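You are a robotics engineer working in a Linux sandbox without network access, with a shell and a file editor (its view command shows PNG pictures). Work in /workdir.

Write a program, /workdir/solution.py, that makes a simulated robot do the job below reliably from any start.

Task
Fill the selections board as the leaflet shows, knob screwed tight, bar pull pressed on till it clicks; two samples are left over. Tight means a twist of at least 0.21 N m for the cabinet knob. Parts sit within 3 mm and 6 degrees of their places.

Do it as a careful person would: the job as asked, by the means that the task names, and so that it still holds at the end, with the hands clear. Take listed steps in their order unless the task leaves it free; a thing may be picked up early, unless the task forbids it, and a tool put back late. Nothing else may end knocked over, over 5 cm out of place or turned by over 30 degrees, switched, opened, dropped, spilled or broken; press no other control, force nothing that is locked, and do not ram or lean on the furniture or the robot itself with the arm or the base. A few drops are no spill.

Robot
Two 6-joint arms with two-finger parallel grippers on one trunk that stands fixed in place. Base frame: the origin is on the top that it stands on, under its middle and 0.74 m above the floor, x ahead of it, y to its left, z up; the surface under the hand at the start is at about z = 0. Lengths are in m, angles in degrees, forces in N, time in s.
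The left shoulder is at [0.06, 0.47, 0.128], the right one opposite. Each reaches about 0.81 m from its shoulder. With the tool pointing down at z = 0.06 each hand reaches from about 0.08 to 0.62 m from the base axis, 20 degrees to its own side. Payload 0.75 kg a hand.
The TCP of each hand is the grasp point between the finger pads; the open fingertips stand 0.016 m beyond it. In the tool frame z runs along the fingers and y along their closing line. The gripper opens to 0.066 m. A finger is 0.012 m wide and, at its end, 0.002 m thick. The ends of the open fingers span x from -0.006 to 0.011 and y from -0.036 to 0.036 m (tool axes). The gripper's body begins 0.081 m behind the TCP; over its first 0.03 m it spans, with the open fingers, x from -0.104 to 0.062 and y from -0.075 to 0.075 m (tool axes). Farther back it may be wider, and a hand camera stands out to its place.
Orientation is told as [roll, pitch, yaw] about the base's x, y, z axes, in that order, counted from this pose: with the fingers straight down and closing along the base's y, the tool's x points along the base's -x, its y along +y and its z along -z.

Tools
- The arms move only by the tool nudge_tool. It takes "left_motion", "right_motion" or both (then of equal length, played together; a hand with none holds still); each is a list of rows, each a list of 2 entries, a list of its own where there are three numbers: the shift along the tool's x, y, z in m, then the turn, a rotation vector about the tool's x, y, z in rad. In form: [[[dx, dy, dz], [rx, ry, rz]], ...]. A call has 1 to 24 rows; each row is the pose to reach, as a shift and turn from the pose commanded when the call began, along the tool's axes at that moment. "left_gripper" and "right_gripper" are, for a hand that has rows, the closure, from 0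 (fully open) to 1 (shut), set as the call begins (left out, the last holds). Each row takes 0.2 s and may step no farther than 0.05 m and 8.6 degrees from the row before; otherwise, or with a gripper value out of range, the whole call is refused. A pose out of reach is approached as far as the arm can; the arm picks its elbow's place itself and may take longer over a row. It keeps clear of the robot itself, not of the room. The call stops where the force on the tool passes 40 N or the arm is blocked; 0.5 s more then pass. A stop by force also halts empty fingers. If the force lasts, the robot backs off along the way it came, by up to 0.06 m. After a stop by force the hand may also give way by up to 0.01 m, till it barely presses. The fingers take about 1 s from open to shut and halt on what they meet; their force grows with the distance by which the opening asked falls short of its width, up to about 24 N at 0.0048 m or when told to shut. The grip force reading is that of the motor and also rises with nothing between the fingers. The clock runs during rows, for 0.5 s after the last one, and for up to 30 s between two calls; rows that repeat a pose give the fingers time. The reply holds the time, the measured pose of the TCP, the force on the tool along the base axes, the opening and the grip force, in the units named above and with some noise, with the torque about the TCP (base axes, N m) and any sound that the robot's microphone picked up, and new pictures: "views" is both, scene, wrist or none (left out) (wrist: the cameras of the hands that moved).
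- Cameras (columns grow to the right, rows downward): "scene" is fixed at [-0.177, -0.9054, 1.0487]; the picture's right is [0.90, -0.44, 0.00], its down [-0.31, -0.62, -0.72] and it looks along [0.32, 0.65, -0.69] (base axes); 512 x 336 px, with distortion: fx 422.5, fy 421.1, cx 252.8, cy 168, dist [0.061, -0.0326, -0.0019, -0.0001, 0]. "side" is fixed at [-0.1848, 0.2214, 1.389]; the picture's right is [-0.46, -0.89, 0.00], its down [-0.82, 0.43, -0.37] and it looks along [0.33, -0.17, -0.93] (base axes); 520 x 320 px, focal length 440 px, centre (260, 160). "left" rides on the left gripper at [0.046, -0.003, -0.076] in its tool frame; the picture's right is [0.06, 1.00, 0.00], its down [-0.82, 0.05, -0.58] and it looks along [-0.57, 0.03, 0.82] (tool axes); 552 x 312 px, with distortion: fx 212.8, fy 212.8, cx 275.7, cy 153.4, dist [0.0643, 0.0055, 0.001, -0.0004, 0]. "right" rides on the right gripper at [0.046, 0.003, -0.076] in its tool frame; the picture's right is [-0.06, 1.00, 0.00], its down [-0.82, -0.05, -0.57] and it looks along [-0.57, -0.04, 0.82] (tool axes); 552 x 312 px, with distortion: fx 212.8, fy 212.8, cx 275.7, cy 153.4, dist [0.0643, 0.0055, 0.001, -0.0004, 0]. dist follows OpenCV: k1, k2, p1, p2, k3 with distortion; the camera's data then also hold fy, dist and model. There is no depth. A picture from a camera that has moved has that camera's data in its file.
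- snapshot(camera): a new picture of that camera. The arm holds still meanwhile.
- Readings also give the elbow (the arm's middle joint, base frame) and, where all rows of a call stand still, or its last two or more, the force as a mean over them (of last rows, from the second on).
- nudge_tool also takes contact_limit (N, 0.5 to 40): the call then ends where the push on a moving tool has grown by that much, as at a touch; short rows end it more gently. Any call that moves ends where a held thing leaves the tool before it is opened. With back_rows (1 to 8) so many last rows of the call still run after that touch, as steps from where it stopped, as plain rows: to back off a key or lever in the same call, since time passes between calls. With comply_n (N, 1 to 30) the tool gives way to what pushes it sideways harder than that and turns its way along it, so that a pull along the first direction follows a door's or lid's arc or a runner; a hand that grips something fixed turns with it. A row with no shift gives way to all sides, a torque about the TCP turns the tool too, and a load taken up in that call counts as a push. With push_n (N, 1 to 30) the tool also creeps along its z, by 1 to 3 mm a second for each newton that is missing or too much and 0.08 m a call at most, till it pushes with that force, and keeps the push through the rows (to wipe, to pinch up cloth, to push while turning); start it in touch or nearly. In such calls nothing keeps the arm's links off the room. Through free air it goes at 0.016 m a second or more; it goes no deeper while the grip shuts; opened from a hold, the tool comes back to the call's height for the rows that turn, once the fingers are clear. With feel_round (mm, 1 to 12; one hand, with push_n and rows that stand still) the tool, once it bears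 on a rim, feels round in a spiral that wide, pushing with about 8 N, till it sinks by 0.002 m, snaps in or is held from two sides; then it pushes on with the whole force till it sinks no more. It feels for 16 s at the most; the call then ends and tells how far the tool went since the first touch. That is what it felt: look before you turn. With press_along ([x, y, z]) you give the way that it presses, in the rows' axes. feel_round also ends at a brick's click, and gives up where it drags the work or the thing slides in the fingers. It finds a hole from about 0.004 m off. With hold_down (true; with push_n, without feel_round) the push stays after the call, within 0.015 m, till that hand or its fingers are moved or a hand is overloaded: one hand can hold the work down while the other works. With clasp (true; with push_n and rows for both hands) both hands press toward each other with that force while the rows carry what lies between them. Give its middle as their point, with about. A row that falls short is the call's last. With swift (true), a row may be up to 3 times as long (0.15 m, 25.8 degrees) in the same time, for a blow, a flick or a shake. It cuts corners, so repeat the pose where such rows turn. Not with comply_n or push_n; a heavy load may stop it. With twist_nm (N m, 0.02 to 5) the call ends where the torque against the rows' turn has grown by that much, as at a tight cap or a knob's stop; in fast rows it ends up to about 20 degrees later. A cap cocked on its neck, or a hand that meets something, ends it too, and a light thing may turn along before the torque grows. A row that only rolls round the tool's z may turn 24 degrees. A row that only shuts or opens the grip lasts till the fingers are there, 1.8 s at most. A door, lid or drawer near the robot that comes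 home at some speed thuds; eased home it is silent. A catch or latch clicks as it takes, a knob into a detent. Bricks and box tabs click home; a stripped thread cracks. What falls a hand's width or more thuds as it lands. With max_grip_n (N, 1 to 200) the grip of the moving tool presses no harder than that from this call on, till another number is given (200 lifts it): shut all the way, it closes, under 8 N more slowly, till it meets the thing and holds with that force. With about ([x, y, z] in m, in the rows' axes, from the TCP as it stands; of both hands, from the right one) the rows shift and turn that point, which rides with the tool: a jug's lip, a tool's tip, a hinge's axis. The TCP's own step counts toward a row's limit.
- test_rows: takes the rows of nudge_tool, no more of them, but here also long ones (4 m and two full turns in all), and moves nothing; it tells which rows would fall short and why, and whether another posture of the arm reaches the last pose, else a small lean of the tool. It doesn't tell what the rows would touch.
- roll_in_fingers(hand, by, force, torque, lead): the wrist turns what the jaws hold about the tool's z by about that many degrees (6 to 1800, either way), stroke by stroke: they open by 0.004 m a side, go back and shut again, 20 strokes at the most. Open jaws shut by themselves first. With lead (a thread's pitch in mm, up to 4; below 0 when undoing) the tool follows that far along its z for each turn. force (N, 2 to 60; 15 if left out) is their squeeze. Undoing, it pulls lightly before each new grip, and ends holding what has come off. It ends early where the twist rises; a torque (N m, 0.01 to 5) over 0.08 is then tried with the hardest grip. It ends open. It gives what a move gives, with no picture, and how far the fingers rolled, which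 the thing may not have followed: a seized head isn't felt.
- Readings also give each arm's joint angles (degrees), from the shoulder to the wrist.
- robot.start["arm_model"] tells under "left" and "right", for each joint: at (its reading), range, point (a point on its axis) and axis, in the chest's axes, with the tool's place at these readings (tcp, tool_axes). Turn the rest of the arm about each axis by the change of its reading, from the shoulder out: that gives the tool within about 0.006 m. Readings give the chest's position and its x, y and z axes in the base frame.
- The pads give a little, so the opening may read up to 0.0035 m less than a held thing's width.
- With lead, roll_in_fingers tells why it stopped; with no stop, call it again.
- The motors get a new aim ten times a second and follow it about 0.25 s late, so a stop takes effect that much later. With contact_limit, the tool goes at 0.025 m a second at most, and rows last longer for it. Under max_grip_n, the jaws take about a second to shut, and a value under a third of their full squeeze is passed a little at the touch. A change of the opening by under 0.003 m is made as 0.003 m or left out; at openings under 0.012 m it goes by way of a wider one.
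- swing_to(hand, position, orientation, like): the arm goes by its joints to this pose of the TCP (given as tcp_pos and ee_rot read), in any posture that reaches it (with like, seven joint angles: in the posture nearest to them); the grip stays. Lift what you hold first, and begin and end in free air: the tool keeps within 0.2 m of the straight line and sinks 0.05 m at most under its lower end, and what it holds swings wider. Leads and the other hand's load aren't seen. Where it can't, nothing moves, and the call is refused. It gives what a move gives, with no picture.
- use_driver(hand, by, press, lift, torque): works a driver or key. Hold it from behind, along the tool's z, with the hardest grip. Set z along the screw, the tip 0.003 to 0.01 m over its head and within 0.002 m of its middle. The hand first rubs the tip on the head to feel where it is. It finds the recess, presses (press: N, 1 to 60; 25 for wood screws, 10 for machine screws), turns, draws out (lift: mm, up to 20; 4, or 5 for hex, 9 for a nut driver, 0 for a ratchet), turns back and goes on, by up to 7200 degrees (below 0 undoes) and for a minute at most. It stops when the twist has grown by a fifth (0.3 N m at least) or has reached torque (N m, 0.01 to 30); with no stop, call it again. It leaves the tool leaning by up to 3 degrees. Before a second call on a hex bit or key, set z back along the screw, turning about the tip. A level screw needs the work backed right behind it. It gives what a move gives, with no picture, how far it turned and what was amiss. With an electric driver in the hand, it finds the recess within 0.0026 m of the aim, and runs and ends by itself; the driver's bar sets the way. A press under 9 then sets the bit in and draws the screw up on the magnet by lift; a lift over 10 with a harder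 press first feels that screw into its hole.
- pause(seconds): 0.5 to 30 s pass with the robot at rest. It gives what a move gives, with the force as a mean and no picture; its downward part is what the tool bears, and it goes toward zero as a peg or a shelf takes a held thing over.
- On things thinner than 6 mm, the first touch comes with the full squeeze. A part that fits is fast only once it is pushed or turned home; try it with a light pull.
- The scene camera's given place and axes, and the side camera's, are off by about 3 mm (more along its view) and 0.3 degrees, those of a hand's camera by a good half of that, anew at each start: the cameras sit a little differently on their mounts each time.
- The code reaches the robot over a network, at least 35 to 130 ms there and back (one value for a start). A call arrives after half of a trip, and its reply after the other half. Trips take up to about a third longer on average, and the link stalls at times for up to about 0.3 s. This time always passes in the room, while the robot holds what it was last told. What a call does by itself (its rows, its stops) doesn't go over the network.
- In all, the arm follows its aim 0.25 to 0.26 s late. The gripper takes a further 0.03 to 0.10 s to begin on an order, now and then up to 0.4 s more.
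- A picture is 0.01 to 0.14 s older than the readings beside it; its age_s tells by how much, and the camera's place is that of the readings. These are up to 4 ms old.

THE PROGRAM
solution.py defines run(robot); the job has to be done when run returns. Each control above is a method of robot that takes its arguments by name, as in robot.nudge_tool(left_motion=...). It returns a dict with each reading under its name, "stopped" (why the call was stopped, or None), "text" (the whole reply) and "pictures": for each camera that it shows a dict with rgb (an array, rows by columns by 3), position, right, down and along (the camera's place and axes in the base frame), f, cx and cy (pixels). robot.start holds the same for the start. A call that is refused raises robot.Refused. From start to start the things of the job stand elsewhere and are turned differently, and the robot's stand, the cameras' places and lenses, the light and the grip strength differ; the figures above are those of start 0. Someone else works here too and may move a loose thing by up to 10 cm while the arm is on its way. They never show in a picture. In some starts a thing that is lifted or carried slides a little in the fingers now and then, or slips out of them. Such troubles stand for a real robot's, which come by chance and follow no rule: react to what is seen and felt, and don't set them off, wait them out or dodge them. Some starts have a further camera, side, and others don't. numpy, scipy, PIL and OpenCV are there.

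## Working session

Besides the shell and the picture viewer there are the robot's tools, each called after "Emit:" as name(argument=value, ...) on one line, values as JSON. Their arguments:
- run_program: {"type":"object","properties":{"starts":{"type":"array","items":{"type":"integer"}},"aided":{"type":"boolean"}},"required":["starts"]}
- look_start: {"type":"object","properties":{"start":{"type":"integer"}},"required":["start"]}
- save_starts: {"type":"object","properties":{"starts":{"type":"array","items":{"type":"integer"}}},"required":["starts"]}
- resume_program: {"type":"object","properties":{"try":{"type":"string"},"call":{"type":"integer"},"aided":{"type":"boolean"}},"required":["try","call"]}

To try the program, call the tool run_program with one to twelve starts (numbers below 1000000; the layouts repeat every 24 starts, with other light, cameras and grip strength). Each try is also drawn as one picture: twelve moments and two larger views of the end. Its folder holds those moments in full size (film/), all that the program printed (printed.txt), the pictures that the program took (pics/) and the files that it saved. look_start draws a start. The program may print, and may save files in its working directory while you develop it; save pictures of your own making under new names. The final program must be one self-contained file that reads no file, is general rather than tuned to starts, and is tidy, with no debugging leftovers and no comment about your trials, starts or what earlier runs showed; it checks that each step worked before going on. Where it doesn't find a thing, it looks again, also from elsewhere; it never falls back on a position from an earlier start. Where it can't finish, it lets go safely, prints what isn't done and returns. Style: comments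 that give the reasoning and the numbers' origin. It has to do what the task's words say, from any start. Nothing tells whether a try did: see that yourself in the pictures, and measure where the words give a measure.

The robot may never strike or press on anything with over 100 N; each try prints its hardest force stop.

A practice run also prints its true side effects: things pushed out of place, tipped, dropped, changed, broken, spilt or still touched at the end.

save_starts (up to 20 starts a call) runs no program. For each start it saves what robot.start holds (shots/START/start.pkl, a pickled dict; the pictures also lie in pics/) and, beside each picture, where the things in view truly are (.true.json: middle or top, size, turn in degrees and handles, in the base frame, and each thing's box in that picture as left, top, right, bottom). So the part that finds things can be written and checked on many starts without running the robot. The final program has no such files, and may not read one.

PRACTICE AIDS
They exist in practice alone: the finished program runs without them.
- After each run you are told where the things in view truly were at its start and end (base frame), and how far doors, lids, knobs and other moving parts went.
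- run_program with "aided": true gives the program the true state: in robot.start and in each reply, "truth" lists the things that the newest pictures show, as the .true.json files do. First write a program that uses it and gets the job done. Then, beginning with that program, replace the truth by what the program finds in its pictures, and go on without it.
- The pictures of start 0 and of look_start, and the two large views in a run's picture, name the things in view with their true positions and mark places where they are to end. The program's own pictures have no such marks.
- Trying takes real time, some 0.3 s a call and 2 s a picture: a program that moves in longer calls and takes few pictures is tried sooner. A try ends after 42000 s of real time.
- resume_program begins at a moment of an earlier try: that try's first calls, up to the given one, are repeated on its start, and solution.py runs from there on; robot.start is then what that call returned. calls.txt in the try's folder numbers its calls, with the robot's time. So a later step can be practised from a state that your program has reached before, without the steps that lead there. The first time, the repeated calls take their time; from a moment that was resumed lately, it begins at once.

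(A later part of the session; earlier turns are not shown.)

```bash
cd /workdir && cat src/40_parts.py src/45_search.py
```

```text
# --------------------------------------------------------------------------------------
# The parts: their colours and shapes, and fitting them to pictures
# --------------------------------------------------------------------------------------
# Mean and spread of log brightness, warmth and greenness, each against the table's own.
# Taken that way they hold for every camera and light. Shade makes the first spread wide.
COLOURS = {
    "table": ((-0.15, 0.01, 0.0), (0.3, 0.04, 0.012)),
    "board": ((-0.4, -0.25, -0.05), (0.3, 0.04, 0.015)),
    "other": ((-0.5, 0.0, 0.0), (1.0, 0.5, 0.15)),
    "oak": ((-0.33, 0.41, 0.03), (0.22, 0.08, 0.02)),
    "walnut": ((-0.95, 0.31, -0.05), (0.22, 0.08, 0.02)),
    "marble": ((0.0, -0.14, -0.04), (0.22, 0.04, 0.012)),
    "granite": ((-1.35, -0.1, -0.06), (0.35, 0.09, 0.025)),
    "ash": ((-0.5, -0.12, -0.04), (0.18, 0.04, 0.012)),
    "teal": ((-0.58, -0.72, 0.21), (0.25, 0.15, 0.05)),
    "orange": ((-0.47, 0.68, -0.08), (0.25, 0.13, 0.025)),
    "green": ((-0.5, -0.08, 0.18), (0.25, 0.05, 0.025)),
    "blue": ((-0.85, -0.72, -0.1), (0.3, 0.1, 0.025)),
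    "yellow": ((-0.35, 0.74, 0.25), (0.22, 0.09, 0.025)),
    "pink": ((-0.33, 0.17, -0.19), (0.22, 0.07, 0.025)),
    "brass": ((-0.6, 0.7, 0.16), (0.4, 0.12, 0.025)),
}


def table_colour(views):
    """The logs of the table's colour, from the pictures' steep looks at the board's surroundings."""
    grid = np.mgrid[-0.16:0.16:0.01, -0.35:0.35:0.01, 0:1].reshape(3, -1).T
    grid = grid[(abs(grid[:, :2]) > np.array(BOARD_SIZE) / 2 + 15 * MM).any(axis=1)]
    values = []
    for view in views:
        uv = view.project(grid)
        steep = view.clear(uv) & (unit(view.pose[:3, 3] - grid)[:, 2] > 0.6)
        values.append(sample(view.logs(), uv[None])[0][steep])
    return np.median(np.concatenate(values), axis=0)


def read_colours(view, table):
    """Give a view the chance of each colour at each pixel, and channels for finding edges."""
    logs = cv2.GaussianBlur(view.logs(), (0, 0), 0.7) - np.float32(table)
    fits = {}
    for name, (mean, spread) in COLOURS.items():
        distance = (((logs - np.float32(mean)) / np.float32(spread)) ** 2).sum(axis=-1)
        fits[name] = (1 + distance / 5) ** -4 / np.float32(np.prod(spread))
    total = sum(fits.values())
    # Glare pales the glossy parts, brass can look like oak, and yellow in shade like brass.
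    passes_for = {"teal": {"other": 0.7}, "orange": {"other": 0.5}, "yellow": {"brass": 0.5},
                  "brass": {"oak": 0.7, "other": 0.4}}
    view.chances = {name: (fit + sum(share * fits[kin] for kin, share in passes_for.get(name, {}).items()))
                    / total for name, fit in fits.items()}
    r, g, b = np.moveaxis(view.rgb.astype(np.float32) / np.float32(np.exp(table[0])), -1, 0)
    view.opponents = np.dstack([(r + g + b) / 3, 1.5 * (r - b), 2 * g - r - b])


class Body:
    """A union of convex pieces, each given by rings of corners, anticlockwise, from below."""

    def __init__(self, *pieces, spacing=2.5 * MM):
        self.pieces = [grid.reshape(-1, 3) for grid in pieces]
        self.corners = np.concatenate(self.pieces)
        self.middle = (self.corners.min(axis=0) + self.corners.max(axis=0)) / 2
        self.radius = np.linalg.norm(self.corners - self.middle, axis=1).max()
        rows, self.planes = [], []
        for grid, corners in zip(pieces, self.pieces):
            ahead = np.roll(grid, -1, axis=1)
            walls = unit(np.cross(ahead[1:] - grid[1:], grid[1:] - grid[:-1]))
            cap = np.broadcast_to(UP, walls[:1].shape)
            faces = np.concatenate([-cap, walls, cap])
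            level = (grid, ahead, faces[:-1], faces[1:])
            rising = (grid[:-1], grid[1:], np.roll(walls, 1, axis=1), walls)
            for group in (level, rising):
                for a, b, one, other in zip(*(x.reshape(-1, 3) for x in group)):
                    count = max(1, int(np.linalg.norm(b - a) / spacing))
                    rows += [(a + (k + 0.5) / count * (b - a), unit(b - a), one, other)
                             for k in range(count)]
            normals = np.vstack([-UP, walls.reshape(-1, 3), UP])
            self.planes.append((normals, (corners @ normals.T).max(axis=0)))
        # Points along all edges, each with the edge's direction and the two faces that meet there.
        self.points, self.tangents, self.one, self.other = np.array(rows).transpose(1, 0, 2)

    def distance(self, points):
        """At most the distance of the nearest of these points; below zero inside."""
        return min((points @ normals.T - offsets).max(axis=1).min() for normals, offsets in self.planes)

    def gap(self, other, T):
        """The room between this body and another that stands at T in this one's frame."""
        rough = np.linalg.norm(apply(T, other.middle[None])[0] - self.middle) - self.radius - other.radius
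        if rough > 30 * MM:
            return rough
        return min(self.distance(apply(T, np.vstack([other.points, other.corners]))),
                   other.distance(apply(inverse(T), np.vstack([self.points, self.corners]))))

    def pierced(self, points, eye, beyond, margin=-0.2 * MM):
        """Whether the sight lines to points meet a piece before them, or (beyond) anywhere."""
        hit = np.zeros(len(points), bool)
        for normals, offsets in self.planes:
            gap, rate = offsets + margin - normals @ eye, (points - eye) @ normals.T + 1e-12
            enter = np.where(rate < 0, gap / rate, 0).max(axis=1)
            leave = np.where(rate > 0, gap / rate, np.inf if beyond else 1).min(axis=1)
            hit |= enter < leave
        return hit

    def edges(self, eye):
        """The outline (label 1) and the sharp creases (label 0) as seen from eye."""
        sight = eye - self.points
        one, other = (sight * self.one).sum(axis=1) > 0, (sight * self.other).sum(axis=1) > 0
        outline = (one != other) & ~self.pierced(self.points, eye, True)
        crease = (one & other & ((self.one * self.other).sum(axis=1) < 0.9)
                  & ~self.pierced(self.points, eye, False))
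        across = unit(np.cross(self.tangents, sight))
        across *= np.sign((across * (self.one + self.other)).sum(axis=1, keepdims=True))
        return Edges(self.points, self.tangents, across, outline.astype(int))[outline | crease]

    def tops(self, eye, up, gap):
        """Points gap inside the rims of the upturned faces that are seen from eye."""
        face, beside = np.vstack([self.one, self.other]), np.vstack([self.other, self.one])
        points = np.vstack([self.points, self.points])
        cosine = (face * beside).sum(axis=1, keepdims=True)
        keep = ((face @ up > 0.6) & ((unit(eye - points) * face).sum(axis=1) > 0.2)
                & (cosine[:, 0] < 0.9))
        points = (points - gap * unit(beside - cosine * face))[keep]
        return points[~self.pierced(points, eye, False)]


def stack(*rings):
    """A piece of a body from (polygon, height) pairs."""
    return np.array([np.c_[polygon, np.full(len(polygon), z)] for polygon, z in rings])


def prism(polygon, height, foot=0.0):
    return stack((polygon, foot), (polygon, height))


def disc(diameter):
    return regular(diameter, 32)


class Part:
    """A loose thing. Its frame is that of its seated attitude, the origin under its middle."""

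    def __init__(self, name, colour, body, period, width, rests=(pose(),)):
        self.name, self.colour, self.body = name, colour, body
        self.period = period  # the turn about z after which it looks the same; 0 if round
        self.width = width  # between the fingers
        self.rests = rests  # the ways in which it can lie on a level top
        self.height = body.corners[:, 2].max()
        self.pose = None  # where it was last seen
        self.seated = False

    def twins(self):
        """The turns that leave it the same, for a round part in steps of 15 degrees."""
        return flat_pose(0, 0, 0, np.arange(0, 2 * np.pi - 1e-6, self.period or 15 * DEG))


POST = 32 * MM  # from the pull's middle to each of its posts


def make_parts():
    slab = Body(prism(rectangle(110 * MM, 46 * MM), 19 * MM))
    square = Body(prism(rectangle(45 * MM, 45 * MM), 20 * MM))
    hexagon = Body(prism(regular(42 * MM, 6), 18 * MM))
    puck = Body(prism(disc(38 * MM), 18 * MM))
    plate = Body(prism(disc(34 * MM), 10 * MM))
    head = [(disc(across * MM), z * MM) for across, z in ((30, 15.5), (32, 17.5), (32, 25.3), (27, 29))]
    knob = Body(prism(disc(17.2 * MM), 16 * MM), stack(*head))
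    pull = Body(prism(rectangle(100 * MM, 13 * MM), 33 * MM, 20 * MM),
                *(prism(rectangle(13 * MM, 13 * MM) + [x, 0], 21 * MM) for x in (-POST, POST)))
    on_its_side = pose([0, 16.5 * MM, 6.5 * MM], turn(0, 90 * DEG))
    parts = ([Part(name, name, slab, 180 * DEG, 46 * MM) for name in ("oak", "walnut", "ash")]
             + [Part(name, name, square, 90 * DEG, 45 * MM) for name in ("marble", "granite")]
             + [Part(name, name, hexagon, 60 * DEG, 42 * MM) for name in ("teal", "orange")]
             + [Part(name, name, puck, 0, 38 * MM) for name in ("green", "blue", "yellow", "pink")]
             + [Part("backplate", "brass", plate, 0, 34 * MM), Part("knob", "brass", knob, 0, 32 * MM),
                Part("pull", "brass", pull, 180 * DEG, 13 * MM, (pose(), on_its_side))])
    return {part.name: part for part in parts}


def stepped(T, frame, steps):
    """T after steps that are told in, and turn about the origin of, frame."""
    return frame @ moved(pose(), steps) @ inverse(frame) @ T


def seen_edges(part, view, T):
    return part.body.edges(apply(inverse(T), view.pose[None, :3, 3])[0])


def colour_scores(part, views, T, poses):
    """For poses near T: is the part's colour just inside its top and not just outside its outline?

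    The sides don't count: they lie in shade or mirror the table."""
    sums, counts, sizes = np.zeros((2, len(poses))), np.zeros((2, len(poses))), np.zeros((2, 1))
    for view in views:
        eye = apply(inverse(T), view.pose[None, :3, 3])[0]
        gap = 2.2 * np.linalg.norm(eye) / view.focal[0]  # 2.2 px clear an edge's blur
        edges = part.body.edges(eye)
        outside = (edges.points + gap * edges.outward)[edges.labels == 1]
        for k, points in enumerate((part.body.tops(eye, T[2, :3], gap), outside)):
            if len(points):
                uv = view.pixels(apply(inverse(view.pose) @ poses, points))
                clear = view.clear(uv)
                sums[k] += (sample(view.chances[part.colour], uv) * clear).sum(axis=1)
                counts[k] += clear.sum(axis=1)
                sizes[k] += len(points)
    inner, outer = sums / np.maximum(counts, 1)
    return (inner - outer) * np.minimum(counts / (0.25 * sizes + 1), 1).prod(axis=0)


def match_colour(part, views, T, frame, spread, rounds=5):
    """The pose within about spread of T whose outline best rings the part's colour."""
    free = np.eye(6)[np.asarray(spread) > 0]
    step = evolve(lambda steps, _: colour_scores(part, views, T, stepped(T, frame, steps @ free)),
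                  free @ spread, rounds, 100 * len(free), 40 * len(free))
    T = stepped(T, frame, step @ free)
    return T, colour_scores(part, views, T, T[None])[0]


def match_edges(part, views, T, frame, spread, sunk=-1.0):
    """T refined on the pictures' edges, and the share of its outline that lies on one.

    The part's edges up to the height sunk are taken to be hidden in a recess."""
    spread = np.maximum(spread, 1e-7)
    step, share = np.zeros(6), 0.0
    for reach in (2.5, 2, 1.5):
        now, matches = stepped(T, frame, step), []
        for view in views:
            edges = seen_edges(part, view, now)
            uv, normal = view.normals(inverse(view.pose) @ now, edges)
            seen = view.clear(uv) & (edges.points[:, 2] > sunk)
            if seen.any():
                steps, rise = profiles(view.opponents, uv[seen], normal[seen], reach)
                offset, height = nearest_peak(steps, np.linalg.norm(rise, axis=-1), reach)
                matches.append((view, edges[seen], uv[seen] + offset[:, None] * normal[seen],
                                normal[seen], np.clip(height / 0.1, 0, 1) * (height > 0.035)))
        if not matches:
            return T, 0.0
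        trust = np.concatenate([match[4] for match in matches])
        outline = np.concatenate([match[1].labels for match in matches]) == 1

        def misses(steps):
            poses = stepped(T, frame, step + steps)
            return np.hstack([((view.pixels(apply(inverse(view.pose) @ poses, edges.points)) - found)
                               * normal).sum(axis=-1) for view, edges, found, normal, _ in matches])

        for _ in range(3):
            miss, jacobian = slopes(misses, 6)
            weight = trust / (1 + (miss / (0.35 * reach)) ** 2)
            step = step - np.linalg.solve(jacobian.T @ (jacobian * weight[:, None]) + np.diag(spread**-2),
                                          jacobian.T @ (weight * miss) + step / spread**2)
        share = ((abs(miss) < 0.9) & (trust > 0) & outline).sum() / max(outline.sum(), 25)
    return stepped(T, frame, step), share


# --------------------------------------------------------------------------------------
# Finding things in a set of pictures
# --------------------------------------------------------------------------------------
# The leaflet is an A3 sheet that leans back by 27 degrees on a prop. Its frame has the origin
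# under the middle of the sheet's lower edge; the body is the whole tent.
LEAFLET_WIDTH, LEAFLET_SLOPE = 0.42, np.array([0.132, 0.0, 0.265])
LEAFLET = Body(stack((rectangle(0.193, LEAFLET_WIDTH) + [0.0965, 0], 0),
                     (rectangle(2 * MM, LEAFLET_WIDTH) + LEAFLET_SLOPE[:2], LEAFLET_SLOPE[2])),
               spacing=10 * MM)

CELL = 3 * MM
PLAN = np.stack(np.meshgrid(np.arange(-0.42, 0.44, CELL), np.arange(-0.68, 0.68, CELL),
                            indexing="ij"), axis=-1)


def locate_leaflet(views):
    """The leaflet's pose, from where white paper meets the table, and how well that shows."""
    slope, across = unit(LEAFLET_SLOPE), np.linspace(-0.2, 0.2, 30)
    rising = np.linspace(0.01, 0.2, 14)
    border = np.vstack([np.c_[0 * across, across, 0 * across]]
                       + [rising[:, None] * slope + [0, side * LEAFLET_WIDTH / 2, 0] for side in (-1, 1)])
    inward = np.repeat([slope, [0, 1, 0], [0, -1, 0]], [30, 14, 14], axis=0)
    guess = flat_pose(0.19, 0, 0, 0)  # only the middle of the search, which spans the whole table
    papers = [view.chances["marble"] + view.chances["ash"] for view in views]

    def score(steps, number):
        poses = moved(guess, steps @ np.eye(6)[[0, 1, 5]])
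        depth = max(3 * MM, 20 * MM * 0.6**number)
        sums, counts = np.zeros((2, len(steps), len(border)))
        for view, paper in zip(views, papers):
            inner, outer = (view.project(apply(poses, border + k * depth * inward)) for k in (1, -1))
            clear = view.clear(inner) & view.clear(outer)
            sums += (sample(paper, inner) - sample(paper, outer)) * clear
            counts += clear
        return (sums / (counts + 0.5)).mean(axis=1)

    step = evolve(score, np.array([0.06, 0.1, 12 * DEG]), 8, 2500, 400)
    return moved(guess, step @ np.eye(6)[[0, 1, 5]]), score(step[None], 8)[0]


def hide(view, body, T):
    """Mask the pixels that a body covers."""
    local = apply(inverse(view.pose) @ T, body.points)
    uv = view.pixels(local[local[:, 2] > 0.2 * np.linalg.norm(local, axis=1)])
    if len(uv):
        cv2.fillConvexPoly(view.hidden, cv2.convexHull(np.round(uv).astype(np.int32)), 1)


def worth(view, points):
    """How well a view shows these places: near and from above is best."""
    sight = view.pose[:3, 3] - points
    distance = np.linalg.norm(sight, axis=-1)
    return view.clear(view.project(points)) * np.clip(sight[..., 2] / distance, 0, 1) ** 3 / distance


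def plan_maps(views, colours, heights):
    """The chance of each colour over the table's plan, at these heights, as all views see it."""
    points = np.dstack([PLAN, np.broadcast_to(heights, PLAN.shape[:2])])
    sums, total = dict.fromkeys(colours, 0.0), 0.3
    for view in views:
        uv, weight = view.project(points), worth(view, points)
        total = total + weight
        for colour in colours:
            sums[colour] = sums[colour] + weight * sample(view.chances[colour], uv)
    return {colour: np.float32(sums[colour] / total) for colour in colours}


def plan_matches(part, rest, chance, count):
    """The places and yaws at which the part's plan best rings a patch of this chance."""
    period = part.period if rest[2, 2] > 0.5 else 2 * np.pi
    half = int(part.body.radius / CELL) + 6
    yaws, responses = np.arange(0, max(period, 1e-3) - 1e-6, 12 * DEG), []
    for yaw in yaws:
        inside = np.zeros((2 * half + 1, 2 * half + 1), np.uint8)
        for corners in part.body.pieces:
            cells = apply(flat_pose(0, 0, 0, yaw) @ rest, corners)[:, 1::-1] / CELL + half
            cv2.fillConvexPoly(inside, cv2.convexHull(np.round(cells * 16).astype(np.int32)), 1, shift=4)
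        ring = cv2.dilate(inside, cv2.getStructuringElement(cv2.MORPH_ELLIPSE, (9, 9))) - inside
        responses.append(cv2.filter2D(chance, -1, np.float32(inside / inside.sum() - ring / ring.sum())))
    response, which, matches = np.max(responses, axis=0), np.argmax(responses, axis=0), []
    while len(matches) < count and response.max() > 0.15:
        cell = np.unravel_index(response.argmax(), response.shape)
        matches.append((PLAN[cell], yaws[which[cell]]))
        response[np.linalg.norm(PLAN - PLAN[cell], axis=-1) < 35 * MM] = 0
    return matches


def hole_shows(part, views, T):
    """From 0 to 1, how clearly the middle of a part's top is darker than its surroundings."""
    rings = [np.c_[regular(across, 12), np.full(12, part.height)] for across in (3 * MM, 17 * MM)]
    contrasts = []
    for view in views:
        uv = view.project(apply(T, np.array(rings)))
        if view.clear(uv).all():
            inner, outer = sample(view.opponents, uv)[..., 0]
            contrasts.append(1 - inner.min() / (np.percentile(outer, 25) + 0.02))
    return np.clip((np.mean(contrasts) - 0.1) / 0.2, 0, 1) if contrasts else 0.5


def fit_resting(part, views, T, reach, tilt=0.0):
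    """The pose within about reach of T of a part at rest, and a score from 0 to 2."""
    frame = pose(apply(T, part.body.middle[None])[0])
    yaw = 0.0 if part.period == 0 and T[2, 2] > 0.5 else 6 * DEG
    T, _ = match_colour(part, views, T, frame, np.array([reach, reach, 0.03 * tilt, tilt, tilt, yaw]))
    frame = pose(apply(T, part.body.middle[None])[0])
    T, share = match_edges(part, views, T, frame, np.array([4 * MM, 4 * MM, 3 * MM, tilt, tilt, yaw]))
    score = share + colour_scores(part, views, T, T[None])[0]
    if part.name in ("backplate", "knob", "yellow"):  # alike from above, but for the plate's hole
        score -= 0.6 * abs(hole_shows(part, views, T) - (part.name == "backplate"))
    return T, score


def best_views(views, at, count=4):
    """The views that show the surroundings of a place best."""
    ring = at + np.c_[regular(50 * MM, 8), np.zeros(8)]
    worths = np.array([worth(view, ring).mean() for view in views])
    return [views[k] for k in np.argsort(-worths)[:count] if worths[k] > 0.25 * worths.max()]
```

```bash
cd /workdir && cat src/48_scene.py src/50_hand.py
```

```text
# --------------------------------------------------------------------------------------
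# The scene: where everything is. Poses are told in the frame that the board had at first.
# --------------------------------------------------------------------------------------
BOARD_SLAB = Body(prism(rectangle(*BOARD_SIZE), BOARD_TOP), spacing=8 * MM)
DOOR = Body(prism(DOOR_RIM, DOOR_TOP), spacing=5 * MM)
STUD_AND_PINS = Body(prism(STUD + regular(6 * MM, 4), STUD_TOP),
                     *(prism(PINS + [x, 0] + regular(6 * MM, 4), PIN_TOP) for x in (-POST, POST)))

# The robot's own fixed pieces as its cameras show them: a mast, and a plate and turret per arm.
MAST = Body(prism(regular(0.105, 12), 0.04), prism(regular(0.07, 12), 0.5), spacing=10 * MM)
ARM_FOOT = Body(prism(regular(0.2, 8), 0.02), prism(regular(0.12, 12), 0.17), spacing=10 * MM)

FOUND = 1.0  # the score of fit_resting from which a part counts as seen; a good view gives 1.6


class Scene:
    def __init__(self, base, shoulders):
        self.parts = make_parts()
        self.board = pose()
        self.leaflet = None
        self.robot = [(MAST, base)] + [(ARM_FOOT, base @ pose([x, y, 0])) for x, y, _ in shoulders]
        self.inland = np.zeros(PLAN.shape[:2])  # each cell's distance from anything unknown

    def seat(self, part):
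        """Where a part belongs, in the board's own frame."""
        if part.name in RECESSES:
            return pose([*np.array(RECESSES[part.name][0]) * MM, RECESS_FLOOR])
        return pose({"backplate": [*STUD, STUD_FOOT], "knob": [*STUD, STUD_FOOT + 10 * MM],
                     "pull": [*PINS, DOOR_TOP]}[part.name])

    def seated(self):
        """The bodies that are on the board for good, with their poses in its frame."""
        return [(part.body, self.seat(part)) for part in self.parts.values() if part.seated]

    def board_bodies(self):
        return [(body, self.board @ T) for body, T in
                [(BOARD_SLAB, pose()), (DOOR, pose()), (STUD_AND_PINS, pose())] + self.seated()]

    def obstacles(self, but=None):
        loose = [(part.body, part.pose) for part in self.parts.values()
                 if part.pose is not None and not part.seated and part is not but]
        leaflet = [] if self.leaflet is None else [(LEAFLET, self.leaflet)]
        return self.robot + self.board_bodies() + loose + leaflet

    def plan_heights(self, bodies):
        """The height of the tallest of these bodies over each cell of the plan."""
        heights = np.zeros(PLAN.shape[:2], np.float32)
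        pieces = [apply(T, corners) for body, T in bodies for corners in body.pieces]
        for corners in sorted(pieces, key=lambda corners: corners[:, 2].max()):
            cells = np.round((corners[:, :2] - PLAN[0, 0])[:, ::-1] / CELL).astype(np.int32)
            cv2.fillConvexPoly(heights, cv2.convexHull(cells), float(corners[:, 2].max()))
        return heights

    def read_survey(self, views):
        """Find the leaflet and all loose parts anew in pictures that cover the table."""
        leaflet, score = locate_leaflet(views)
        if score > 0.3:
            self.leaflet = leaflet
        tall = self.robot + ([] if self.leaflet is None else [(LEAFLET, self.leaflet)])
        if self.leaflet is not None:
            for view in views:
                hide(view, LEAFLET, self.leaflet)  # it has pictures of the parts on it
        support = self.plan_heights([entry for entry in self.board_bodies() if entry[0] is not STUD_AND_PINS])
        loose = [part for part in self.parts.values() if not part.seated]
        chances = plan_maps(views, {part.colour for part in loose} | {"table"}, support + 16 * MM)
        free = self.plan_heights(tall) == 0
        taken = [apply(self.board @ T, body.middle[None])[0] for body, T in self.seated()]
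        candidates = []
        for part in loose:
            part.pose = None
            for rest in part.rests:
                for at, yaw in plan_matches(part, rest, chances[part.colour] * free, 4):
                    candidates += self.tries_at(part, views, flat_pose(*at, 0, yaw) @ rest, support)
        # The best matches go first, and two parts never share a place.
        for score, part, T in sorted(candidates, key=lambda entry: -entry[0]):
            middle = apply(T, part.body.middle[None])[0]
            if score > FOUND and part.pose is None and all(
                    np.linalg.norm(middle - other) > 14 * MM for other in taken):
                part.pose = T
                part.score = score  #D
                taken.append(middle)
        self.candidates = candidates  #D
        known = cv2.dilate(self.plan_heights(self.obstacles()), np.ones((13, 13), np.uint8)) > 0
        table = known | (cv2.blur(chances["table"], (5, 5)) > 0.35)
        self.inland = CELL * cv2.distanceTransform(np.uint8(table), cv2.DIST_L2, 5)

    def free_places(self, part):
        """Places on the table with room for a part, well away from its edges, and that room."""
        free = np.uint8(self.plan_heights(self.obstacles(part)) == 0)
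        room = np.minimum(CELL * cv2.distanceTransform(free, cv2.DIST_L2, 5), self.inland - 40 * MM)
        room = room[::8, ::8] - np.linalg.norm(part.body.corners[:, :2], axis=1).max()
        return PLAN[::8, ::8][room > 10 * MM], room[room > 10 * MM]

    def tries_at(self, part, views, T, support):
        """Fits of a part near T: level on the table, and at any height and tilt on the board."""
        middle = apply(T, part.body.middle[None])[0]
        near = np.linalg.norm(PLAN - middle[:2], axis=-1) < 15 * MM
        tries = []
        for height in np.unique(np.round(support[near], 2)):
            start = shifted(T, UP * support[near][abs(support[near] - height) < 6 * MM].max())
            chosen = best_views(views, middle + UP * height)
            found, score = fit_resting(part, chosen, start, 4 * MM, 8 * DEG if support[near].any() else 0)
            tries.append((score, part, found))
        return tries


# --------------------------------------------------------------------------------------
# One arm: what its readings truly mean, and how to move it
# --------------------------------------------------------------------------------------
# How far an arm may be off what it reads: its six joints' zeros, its base against the board
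# (shift, turn) and its camera on the gripper (shift, turn). The wrist has the large errors.
ERROR_SPREAD = np.r_[np.array([0.6, 0.8, 0.8, 3, 3, 3]) * DEG,
                     np.array([50, 50, 5]) * MM, np.array([0.8, 0.8, 8]) * DEG,
                     np.array([2, 2, 2]) * MM, np.array([0.2, 0.2, 0.2]) * DEG]


# The joints stick and slip by 0.2 to 0.8 degrees, but do so alike each time a motion is repeated.
# So every approach takes one path: these heights, with the joints that a descent would leave
# at rest (turret and the two rolls) swept in from one side.
APPROACH_HEIGHTS = np.array([30, 30, 30, 26, 22, 18, 13.5, 9, 4.5, 0, 0]) * MM
APPROACH_SWEEP = np.outer([3, 3, 3, 2, 1, 0, 0, 0, 0, 0, 0], [1, 0, 0, 1, 0, 1]) * 2 / 3 * DEG


class Trouble(Exception):
    """A step has not worked; the job has to look again and try anew."""


class Hand:
    def __init__(self, robot, side):
        self.robot, self.side = robot, side
        self.chain = Chain(robot.start, side)
        self.note(robot.start)
        self.command = self.read
        self.adrift = False  # whether the controller's command may differ from self.command
        self.lens = View(robot.start["pictures"][side])
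        self.camera_read = inverse(self.read) @ self.lens.read
        self.heard = ""
        self.held = None  # the part in the fingers
        self.grip = None  # its pose in the tool's frame
        self.first_grip = None  # the same as it was taken, or since it last slid
        self.forget()

    def forget(self):
        self.base_guess = pose()
        self.errors = np.zeros(len(ERROR_SPREAD))
        self.sightings, self.finger_shifts = [], []
        self.table = None

    def note(self, reply):
        angles = Rotation.from_euler("xyz", reply[self.side + "_ee_rot"], degrees=True)
        self.read = pose(reply[self.side + "_tcp_pos"], angles.as_matrix() @ TOOL_DOWN)
        self.width = reply[self.side + "_width"]
        self.force = np.array(reply[self.side + "_ft_force"], float)
        self.twist = -np.dot(reply[self.side + "_ft_torque"], self.read[:3, 2])  # against a right-hand turn

    def call(self, control, **arguments):
        try:
            reply = getattr(self.robot, control)(**arguments)
        except self.robot.Refused as refusal:
            raise Trouble(f"the robot refused a call: {refusal}") from None
        self.heard += "".join(line for line in reply["text"].splitlines() if line.startswith("heard"))
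        return reply

    # ---- the error model ----
    def base(self, errors=None):
        """The robot's base frame in the world, which is the board's frame as it first stood."""
        errors = self.errors if errors is None else errors
        return moved(self.base_guess, errors[..., 6:12], np.zeros(3))

    def mount(self, errors=None):
        """The camera in the tool's frame."""
        errors = self.errors if errors is None else errors
        return moved(self.camera_read, errors[..., 12:])

    def tool_at(self, q):
        return self.base() @ self.chain.forward(q + self.errors[:6])

    def joints_for(self, tool):
        return self.chain.joints(inverse(self.base()) @ tool) - self.errors[:6]

    @property
    def tool(self):
        """Where the tool truly is."""
        return self.tool_at(self.chain.joints(self.read))

    @property
    def aim(self):
        """Where the tool has been told to be."""
        return self.tool_at(self.chain.joints(self.command))

    def calibrate(self):
        """Fit the errors to all sightings of the board so far."""
        q, seen, information = map(np.array, zip(*self.sightings))
        # Play in the joints leaves about 0.3 mm and 0.06 degrees that no fixed error explains.
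        play = np.diag([0.3 * MM] * 3 + [0.06 * DEG] * 3) ** 2
        whiten = np.swapaxes(np.linalg.cholesky(np.linalg.inv(np.linalg.inv(information) + play)), 1, 2)

        def misses(steps):
            errors = self.errors + steps
            cameras = (self.base(errors)[:, None] @ self.chain.forward(q + errors[:, None, :6])
                       @ self.mount(errors)[:, None])
            gaps = difference(cameras.reshape(-1, 4, 4), np.tile(seen, (len(steps), 1, 1)))
            return (whiten @ gaps.reshape(len(steps), -1, 6, 1)).reshape(len(steps), -1)

        prior, centre = 1 / ERROR_SPREAD**2, np.zeros(len(ERROR_SPREAD))
        if self.finger_shifts:
            prior[12:15], centre[12:15] = 1 / (0.4 * MM) ** 2, np.median(self.finger_shifts, axis=0)
        for number in range(5):
            miss, jacobian = slopes(misses, len(ERROR_SPREAD))
            size = (miss**2).reshape(-1, 6).mean(axis=1)
            weight = np.repeat(1 / (1 + size / 3) if number else np.ones_like(size), 6)
            self.errors = self.errors - np.linalg.solve(
                jacobian.T @ (jacobian * weight[:, None]) + np.diag(prior),
                jacobian.T @ (weight * miss) + prior * (self.errors - centre))
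        return np.sqrt(size)

    def look(self):
        """A new picture, placed in the world, with the fingers masked."""
        view = View(self.call("snapshot", camera=self.side)["pictures"][self.side])
        both = np.array([self.read, view.read @ inverse(self.camera_read)])
        view.joints = self.chain.joints(both).mean(axis=0)
        view.tool = self.tool_at(view.joints)
        view.pose = view.tool @ self.mount()
        view.hidden = finger_mask(view, self.mount(), self.width)
        if self.table is not None:
            read_colours(view, self.table)
        keep(self, view)  #D
        return view

    # ---- motion ----
    def reaches(self, tools):
        """How far the joints stay from their limits at these poses; below zero if out of reach."""
        return self.chain.margin(self.joints_for(np.asarray(tools)))

    def rows(self, aims):
        """These poses of the tool as the controller's commands, and as the rows of a call."""
        commands = self.chain.forward(self.joints_for(np.array(aims)))
        if np.isnan(commands).any():
            raise Trouble(f"a pose is out of the {self.side} arm's reach")
        steps = difference(inverse(self.command) @ commands, pose())
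        return commands, {self.side + "_motion": [[s[:3].tolist(), s[3:].tolist()] for s in steps]}

    def allowed(self, aims):
        """Whether the controller, which keeps clear of the robot itself, would follow this path."""
        if (self.reaches(aims) < 0).any():
            return False
        some = np.unique(np.linspace(0, len(aims) - 1, 24).round().astype(int))
        return "short" not in self.call("test_rows", **self.rows(np.array(aims)[some])[1])["text"]

    def play(self, aims, **options):
        """One call with a row for each of these poses. Returns why it was stopped, if it was."""
        commands, rows = self.rows(aims)
        reply = self.call("nudge_tool", **rows, **options)
        self.note(reply)
        short = "out of reach" in reply["text"]
        self.command = self.read if reply["stopped"] or short else commands[-1]
        self.adrift |= short
        # The pads give by up to 3.5 mm, so a narrower reading means empty fingers.
        if self.held and self.width < self.held.width - 5 * MM:
            lost, self.held = self.held, None
            lost.pose, self.adrift = None, True
            raise Trouble(f"the {lost.name} has slipped out of the fingers")
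        if short:
            raise Trouble(f"the {self.side} arm could not follow a path")
        return reply["stopped"]

    def move(self, aims):
        """Follow a path of any length; 20 rows a call keep its turn under half a circle."""
        for first in range(0, len(aims), 20):
            stopped = self.play(aims[first:first + 20])
            if stopped:
                self.adrift = True
                raise Trouble(f"the {self.side} arm was stopped: {stopped}")

    def line(self, goal, stride=30 * MM, start=None):
        """Rows along the straight line to goal."""
        start = self.aim if start is None else start
        gap = difference(goal, start)
        count = int(max(np.linalg.norm(gap[:3]) / stride, np.linalg.norm(gap[3:]) / (6 * DEG))) + 1
        return list(moved(start, np.arange(1, count + 1)[:, None] / count * gap))

    def shift(self, shift, stride=10 * MM):
        self.move(self.line(shifted(self.aim, shift), stride))

    def arc(self, goal, start=None):
        """Close-set poses along a straight line of the joints: in reach if both ends are."""
        a, b = self.joints_for(np.array([self.aim if start is None else start, goal]))
        return self.tool_at(a + np.linspace(0, 1, 97)[:, None] * (b - a))

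    def way_down(self, aim):
        q = self.joints_for(pose(aim[:3, 3] + APPROACH_HEIGHTS[:, None] * UP, aim[:3, :3]))
        return self.tool_at(q - APPROACH_SWEEP)

    def approach(self, aim):
        """Rise, then come down to aim by the one path that all approaches take."""
        down = self.way_down(aim)
        if np.isnan(down).any():
            raise Trouble(f"a pose is out of the {self.side} arm's reach")
        risen = shifted(self.aim, UP * np.clip(down[0, 2, 3] - self.aim[2, 3], 0, 20 * MM))
        self.move(self.line(risen) + self.line(down[0], start=risen) + list(down[1:]))

    def roll(self, angle, down=0.0, **options):
        """Turn about the tool's z, up to half a circle. Returns why it was stopped, if it was."""
        count = int(abs(angle) / (22 * DEG)) + 1
        shares = np.arange(1, count + 1) / count
        return self.play(self.aim @ flat_pose(0, 0, shares * down, shares * angle), **options)

    @property
    def rolled(self):
        """The wrist's commanded turn about the tool's z."""
        return self.chain.mirror * self.chain.joints(self.command)[5]

    def open(self, width=OPEN):
        self.held = None
        self.play([self.aim] * 2, **{self.side + "_gripper": float(np.clip(1 - width / OPEN, 0, 1))})

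    def shut(self, force=200):
        self.play([self.aim] * 3, max_grip_n=force, **{self.side + "_gripper": 1.0})

    def regain(self):
        """After a stop the command is known only roughly; an absolute move, upward, sets it anew."""
        command = shifted(self.command, UP * 20 * MM)
        angles = Rotation.from_matrix(command[:3, :3] @ TOOL_DOWN).as_euler("xyz", degrees=True)
        joints = np.insert(self.chain.joints(command) / DEG, 2, 0.0)
        reply = self.call("swing_to", hand=self.side, position=command[:3, 3].tolist(),
                          orientation=angles.tolist(), like=joints.tolist())
        self.note(reply)
        self.command, self.adrift = (self.read, True) if reply["stopped"] else (command, False)


def thinned(path):
    """As few of these close-set poses as keep the steps within 35 mm and 7.5 degrees a row."""
    rows = [path[0]]
    for here, ahead in zip(path[1:], path[2:]):
        gap = difference(ahead, rows[-1])
        if np.linalg.norm(gap[:3]) > 35 * MM or np.linalg.norm(gap[3:]) > 7.5 * DEG:
            rows.append(here)
    return rows + [path[-1]]
```

```bash
cd /workdir && cat dev/x0.py dev/x1.py; cat dev/common.py
```

```text
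class Trouble(Exception): pass
TRUTH={};LAST=[0]
def short(n): return {'knob backplate':'backplate','cabinet knob':'knob','bar pull':'pull','selections board':'board','selections leaflet':'leaflet'}.get(n,n.split()[0])
class Rb:
    def __init__(s,robot): s.r=robot;s.start=robot.start;s.take(robot.start);s.n=0;s.f=open('log.txt','w')
    def take(s,r):
        for t in r.get('truth') or []: TRUTH[short(t['name'])]=t
        return r
    def __getattr__(s,n):
        def call(**k):
            r=s.take(getattr(s.r,n)(**k));s.n+=1
            side='left' if 'left_motion' in k or k.get('hand')=='left' else 'right'
            extra=[l for l in r['text'].split('\n') if 'joints allow' not in l and not l.startswith(('left_','right_','chest','time','stops so far','picture')) and l]
            if n!='snapshot':
                print(s.n,r['time_s'],n[:5],side[0],len(k.get(side+'_motion',[])),{a:(round(b,3) if isinstance(b,float) else b) for a,b in k.items() if 'motion' not in a},r[side+'_tcp_pos'],r[side+'_ft_force'],r[side+'_width'],extra,file=s.f,flush=True)
            return r
        return call
def looking(hand,at,yaw,lean,roll,dist,row=55):
    R=turn(2,yaw*DEG)@turn(0,roll*DEG)@tool_axes(0,lean*DEG)
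    m=hand.mount();sight=R@m[:3,:3]@unit(np.array([0,(row-153.4)/212.8,1]))
    return pose(np.array(at)-sight*dist-R@m[:3,3],R)
def ok(hand,T): return hand.chain.margin(hand.joints_for(T))>4*DEG
def table_of(V):
    g=np.mgrid[-0.16:0.16:0.01,-0.35:0.35:0.01].reshape(2,-1).T;g=g[(abs(g)>[0.125,0.19]).any(1)];P=np.c_[g,0*g[:,0]];o=[]
    for v in V:
        uv=v.project(P);ok=v.clear(uv)&(unit(v.pose[:3,3]-P)[:,2]>0.6)
        if ok.any(): o.append(sample(v.logs(),uv[ok][None])[0])
    return np.median(np.concatenate(o),0)
def see(h,tag='',**kw):
    v=h.look();tab=h.table
    v.chances=colour_chances(v,tab)
    r,g,b=np.moveaxis(v.rgb.astype(np.float32)/np.float32(np.exp(tab[0])),-1,0)
    v.opponents=np.dstack([(r+g+b)/3,1.5*(r-b),2*g-r-b]);keep(tag,v,table=tab,tool=h.tool,**kw);LAST[0]=v;return v
def park(h):
    sg=1 if h.side=='left' else -1
    h.follow(h.arc(h.base()@pose([0.34,sg*0.42,0.25],TOOL_DOWN)))
def setup(robot,sides):
    robot=Rb(robot);H={s:Hand(robot,s) for s in('left','right')}
    for h in H.values(): park(h)
    for s in sides:
        h=H[s];sg=1 if s=='left' else -1
        h.follow(h.arc(pose([0.22,sg*0.10,0.24],tool_axes(-sg*25*DEG))))
        v=h.look();b=locate_board(v);h.base_guess=inverse(b);v.pose=h.base_guess@v.pose;V=[]
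        def sight(v,spread):
            f=fit_board(v,v.pose,np.repeat(spread,3),v.pose[:3,3]+0.1*v.pose[:3,2]);V.append(v)
            m,sh=fit_fingers(v,h.camera_read,h.width)
            if sh>0.6: h.finger_shifts.append((m-h.camera_read)[:3,3])
            if f and f[2]>0.6: h.sightings.append((v.joints,f[0],f[1]));h.calibrate()
        sight(v,(0.012,2.5*DEG))
        for at,yaw,lean,roll,dist in (((-20,40),-70,15,0,0.26),((-40,30),-30,5,12,0.22),((-50,60),10,15,0,0.22),((0,80),-110,5,-10,0.22),((-40,60),-70,25,15,0.19),((-40,90),-45,-5,-12,0.19),((20,60),-90,0,10,0.2)):
            T=looking(h,[at[0]*MM,sg*at[1]*MM,BOARD_TOP],sg*yaw,lean,sg*roll,dist)
            if not ok(h,T): continue
            h.follow(h.arc(T));sight(h.look(),(0.006,1.5*DEG) if len(h.sightings)<4 else (0.002,0.5*DEG))
        for v in V: v.pose=h.tool_at(v.joints)@h.mount()
        h.table=table_of(V);park(h)
    global B
    B=np.array(TRUTH['board']['centre'])*[1,1,0]
    return robot,H
def true_pose(part):
    t=TRUTH[part.name];c=np.array(t['centre'])-B
    return flat_pose(c[0],c[1],0,(t['yaw']+90)*DEG)@part.rest
def tell(name):
    t=TRUTH[name];return f"{((np.array(t['centre'])-B)*1000).round()} y{t['yaw']} t{t['tilt']}"
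def mmd(d): return np.r_[d[:3]*1000,d[3:]/DEG].round(1)
def travel(h,T,z=0.11):
    up=lambda T:pose([T[0,3],T[1,3],max(z,T[2,3])],T[:3,:3])
    a=up(h.aim);return h.follow(h.line(a)+h.arc(up(T),a)+h.line(T,start=up(T)))
def settle(h,goal,tol=1.0*MM,n=3):
    for k in range(n):
        d=difference(goal,h.tool)
        if np.linalg.norm(d[:3])<tol and np.linalg.norm(d[3:])<0.6*DEG: break
        h.play([moved(h.aim,d)]*2)
    return difference(h.tool,goal)
def closure(w): return 1-w/OPEN
def grip_pose(T,part,yaw,lean=0,depth=9*MM):
    gx=0 if part.name=='knob' else 3.8*MM
    R=tool_axes(yaw,lean);c=T[:3,3]+T[:3,2]*(part.height-depth)
    return pose(c-R@[gx,0,TIP],R)
def refit(h,part,T,tag):
    v=see(h,tag,name=part.name);fr=pose((T@inverse(part.rest))[:3,3])
    T,sc=lying_near(part,[v],fr[:3,3],0.009);T,sh=match_edges(part,[v],T,fr,np.array([5*MM,5*MM,2*MM,0,0,0.2 if part.period else 0]))
    DATA[-1]['fit']=T;return T,sc,sh
def inhand(h,part,G,tag='held'):
    v=see(h,tag,name=part.name);tool=v.pose@inverse(h.mount());fr=tool@pose([3.8*MM,0,12*MM])
    sp=np.array([2*MM,0.5*MM,2*MM,0.5*DEG,3*DEG,0.7*DEG if part.period else 0])
    T,sh=match_edges(part,[v],tool@G,fr,sp);sc=colour_scores(part,[v],T,T[None])[0]
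    T2,sc2=match_colour(part,[v],tool@G,fr,np.array([2*MM,0.5*MM,2*MM,0,3*DEG,0]))
    T2,sh2=match_edges(part,[v],T2,fr,sp)
    if sh2>sh+0.1: T,sh,sc=T2,sh2,sc2
    DATA[-1]['fit']=T;return inverse(tool)@T,sc,sh
def pick(h,part,want,T=None,depth=9*MM,lean=0):
    T=true_pose(part) if T is None else T
    def G(T):
        yaw=want+wrap(yaw_of(T)+(np.pi/2 if part.period==60*DEG else 0)-want,part.period) if part.period else want
        return grip_pose(T,part,yaw,lean,depth)
    h.play([h.aim],closure=0)
    travel(h,shifted(G(T),[0,0,0.05]));T,sc,sh=refit(h,part,T,'hover')
    if sc<0.4:
        print('moved');T=true_pose(part);travel(h,shifted(G(T),[0,0,0.05]));T,sc,sh=refit(h,part,T,'hover')
    h.follow(h.line(shifted(G(T),[0,0,0.015])));settle(h,shifted(G(T),[0,0,0.015]));T2,sc,sh=refit(h,part,T,'low')
    if sc<0.4: print('moved late');return pick(h,part,want,None,depth,lean)
    g=G(T2);h.play([moved(h.aim,difference(g,h.tool))]*2);e=settle(h,g,n=2)
    h.play([h.aim]*6,closure=1);G0=inverse(h.tool)@T2
    h.follow(h.line(shifted(h.aim,[0,0,0.05])))
    G1,sc2,sh2=inhand(h,part,G0)
    print(part.name,'pick',mmd(difference(T2,T))[:3],e.__mul__(1000)[:3].round(1),'w',h.width,h.reply[h.side+'_gripper_force'],'held',mmd(difference(G1,G0)),round(sc2,2),round(sh2,2))
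    return G1
def seat_pose(name,z): return flat_pose(RECESSES[name][0][0]*MM,RECESSES[name][0][1]*MM,z,0)
def sym(part,G,h,yaw):
    # relabel the part's frame so that its seat needs the tool near this yaw
    cur=yaw_of(inverse(G)@pose((0,0,0),TOOL_DOWN));d=yaw-cur
    if part.period: d=np.round(d/part.period)*part.period
    return G@pose((0,0,0),turn(2,-d))

BOARD=[pose()];SEATED=[]
def sight_board(h,v,blockers,at,wide):
    b=BOARD[0];cam=inverse(b)@v.pose
    spread=np.array([4*MM,4*MM,0.7*MM,0.15*DEG,0.15*DEG,1*DEG] if wide else [1*MM,1*MM,0.7*MM,0.15*DEG,0.15*DEG,0.25*DEG])
    c,info,share=fit_board(v,cam,spread,at,[(body,inverse(b)@T) for body,T in blockers]+SEATED)
    if share>0.5: BOARD[0]=v.pose@inverse(c)
    return share
SIDEWAYS=np.array([1,0,0,1,0,1])*2*DEG
def descent(h,aim,up=None):
    """rows of the standard approach that ends at aim"""
    up=UP if up is None else up
    heights=np.array([30,30,30,26,22,18,13.5,9,4.5,0,0])*MM;side=np.array([1,1,1,2/3,1/3,0,0,0,0,0,0])
    q=h.joints_for(pose(aim[:3,3]+heights[:,None]*up,aim[:3,:3]))-side[:,None]*SIDEWAYS
    rows=list(h.tool_at(q));return h.line(shifted(h.aim,0.02*up))+h.line(rows[0],start=shifted(h.aim,0.02*up))+rows[1:]

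def resync(h):
    for d in([0,0,0.004],[0.004,0,0.002],[-0.004,0,0.002]):
        h.command=h.read
        if h.play([shifted(h.aim,np.array(d)*k) for k in(0.5,1)],contact_limit=0.5): return True
    print('no resync')
def insert(h,p,G,seat,entry,out,tol=0.5*MM,push=0.007,tries=5):
    name=p.name
    goal=lambda z:BOARD[0]@shifted(seat,[0,0,z])@inverse(G)
    travel(h,goal(entry+0.04));G,sc,sh=inhand(h,p,G,'over');v=LAST[0];s0=sight_board(h,v,[(p.body,h.tool@G)],seat[:3,3],True)
    lead=np.zeros(6);lead[2]=-0.002;n=0;hz=entry+0.003
    for attempt in range(tries):
        for k in range(4):
            if h.play(descent(h,moved(goal(hz),lead))): raise Trouble('stop')
            b0=BOARD[0];G0=G
            G,sc,sh=inhand(h,p,G,'hover');v=LAST[0];tool=v.pose@inverse(h.mount());s1=sight_board(h,v,[(p.body,tool@G)],seat[:3,3],False)
            e=difference(tool,b0@shifted(seat,[0,0,hz])@inverse(G0));n+=1;lead-=e*max(1/n**0.7,0.35)
            e=difference(inverse(BOARD[0])@tool@G,shifted(seat,[0,0,hz]))
            print(' ',name,k,mmd(e),round(sh,2),round(s1,2),mmd(difference(BOARD[0]@seat,seat)),(difference(G,G0)*1000)[:3].round(1),file=out)
            if np.hypot(*e[:2])<tol and abs(e[2])<MM and (abs(e[5])<0.3*DEG or not p.period): break
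        h.play(descent(h,moved(goal(entry-0.002),lead)));r1=mmd(difference(inverse(BOARD[0])@h.tool@G,seat))
        h.play(h.line(shifted(h.aim,[0,0,-push]),0.002)+[shifted(h.aim,[0,0,-push])]);r2=mmd(difference(inverse(BOARD[0])@h.tool@G,seat))
        good=r2[2]<entry*1000-3.5
        print(name,k+1,r1[[0,1,2,5]],r2[[0,1,2,5]],h.force,'IN' if good else '')
        if good: break
    return G,good
def say(h,tag=''):
    print(tag,h.reply['time_s'],h.force,h.torque,h.width,[l[:230] for l in h.reply['text'].split('\n') if 'joints allow' not in l and not l.startswith(('left_','right_','chest','time','stops so')) and l])
def insert(h,p,G,out):
    name=p.name;seat=seat_pose(name,RECESS_FLOOR)
    goal=lambda z:BOARD[0]@shifted(seat,[0,0,z])@inverse(G)
    travel(h,goal(0.05));G,sc,sh=inhand(h,p,G,'over');v=LAST[0];s0=sight_board(h,v,[(p.body,h.tool@G)],seat[:3,3],True)
    lead=np.zeros(6);lead[2]=0.001
    for attempt in range(4):
        for k in range(6):
            h.play(descent(h,moved(goal(0.0085),lead)))
            b0=BOARD[0];G0=G
            G,sc,sh=inhand(h,p,G,'hover');v=LAST[0];tool=v.pose@inverse(h.mount());s1=sight_board(h,v,[(p.body,tool@G)],seat[:3,3],False)
            e=difference(tool,b0@shifted(seat,[0,0,0.0085])@inverse(G0));lead-=e*(1 if k+attempt==0 else 0.7)
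            e=difference(inverse(BOARD[0])@tool@G,shifted(seat,[0,0,0.0085]))
            print(' ',name,k,mmd(e),round(sh,2),round(s1,2),mmd(difference(BOARD[0]@seat,seat)),(difference(G,G0)*1000)[:3].round(1),file=out)
            if np.hypot(*e[:2])<0.3*MM and abs(e[2])<MM and (abs(e[5])<0.2*DEG or not p.period): break
        h.play(descent(h,moved(goal(0.0040),lead)));r1=mmd(difference(inverse(BOARD[0])@h.tool@G,seat))
        h.play(h.line(shifted(h.aim,[0,0,-0.007]),0.002)+[shifted(h.aim,[0,0,-0.007])]);r2=mmd(difference(inverse(BOARD[0])@h.tool@G,seat))
        print(name,k+1,r1[[0,1,2,5]],r2[[0,1,2,5]],h.force,'IN' if r2[2]<2.5 else '')
        if r2[2]<2.5: break
    return G
def run(robot):
    robot,H=setup(robot,['left']);P=make_parts();h=H['left'];out=open('detail.txt','w')
    try:
      for name,yaw in(('oak',0),('walnut',0),('marble',-90),('granite',-90)):
        p=P[name];G=pick(h,p,-20*DEG if 'a' in name[:2] and name!='marble' else -60*DEG);G=sym(p,G,h,yaw*DEG)
        for rep in range(3):
            G=insert(h,p,G,out)
            if rep<2: h.follow(h.line(shifted(h.tool,[0,0,0.03])))
        h.play([h.aim]*3,closure=closure(0.055));h.follow(h.line(shifted(h.tool,[0,0,0.05])));see(h,'after',name=name);print(tell(name),tell('board'))
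        SEATED.append((p.body,seat_pose(name,RECESS_FLOOR)))
    finally: dump()
import pickle
np.set_printoptions(precision=2,suppress=True,linewidth=220)
DATA=[]
def keep(tag,view,**kw):
    h=view.hand
    DATA.append(dict(tag=tag,side=h.side,rgb=view.rgb,read=view.read,pose=view.pose,focal=view.focal,centre=view.centre,dist=view.dist,joints=view.joints,width=view.width,mount=h.mount(),camera_read=h.camera_read,**kw))
def dump(): pickle.dump(DATA,open('data.pkl','wb'))
```

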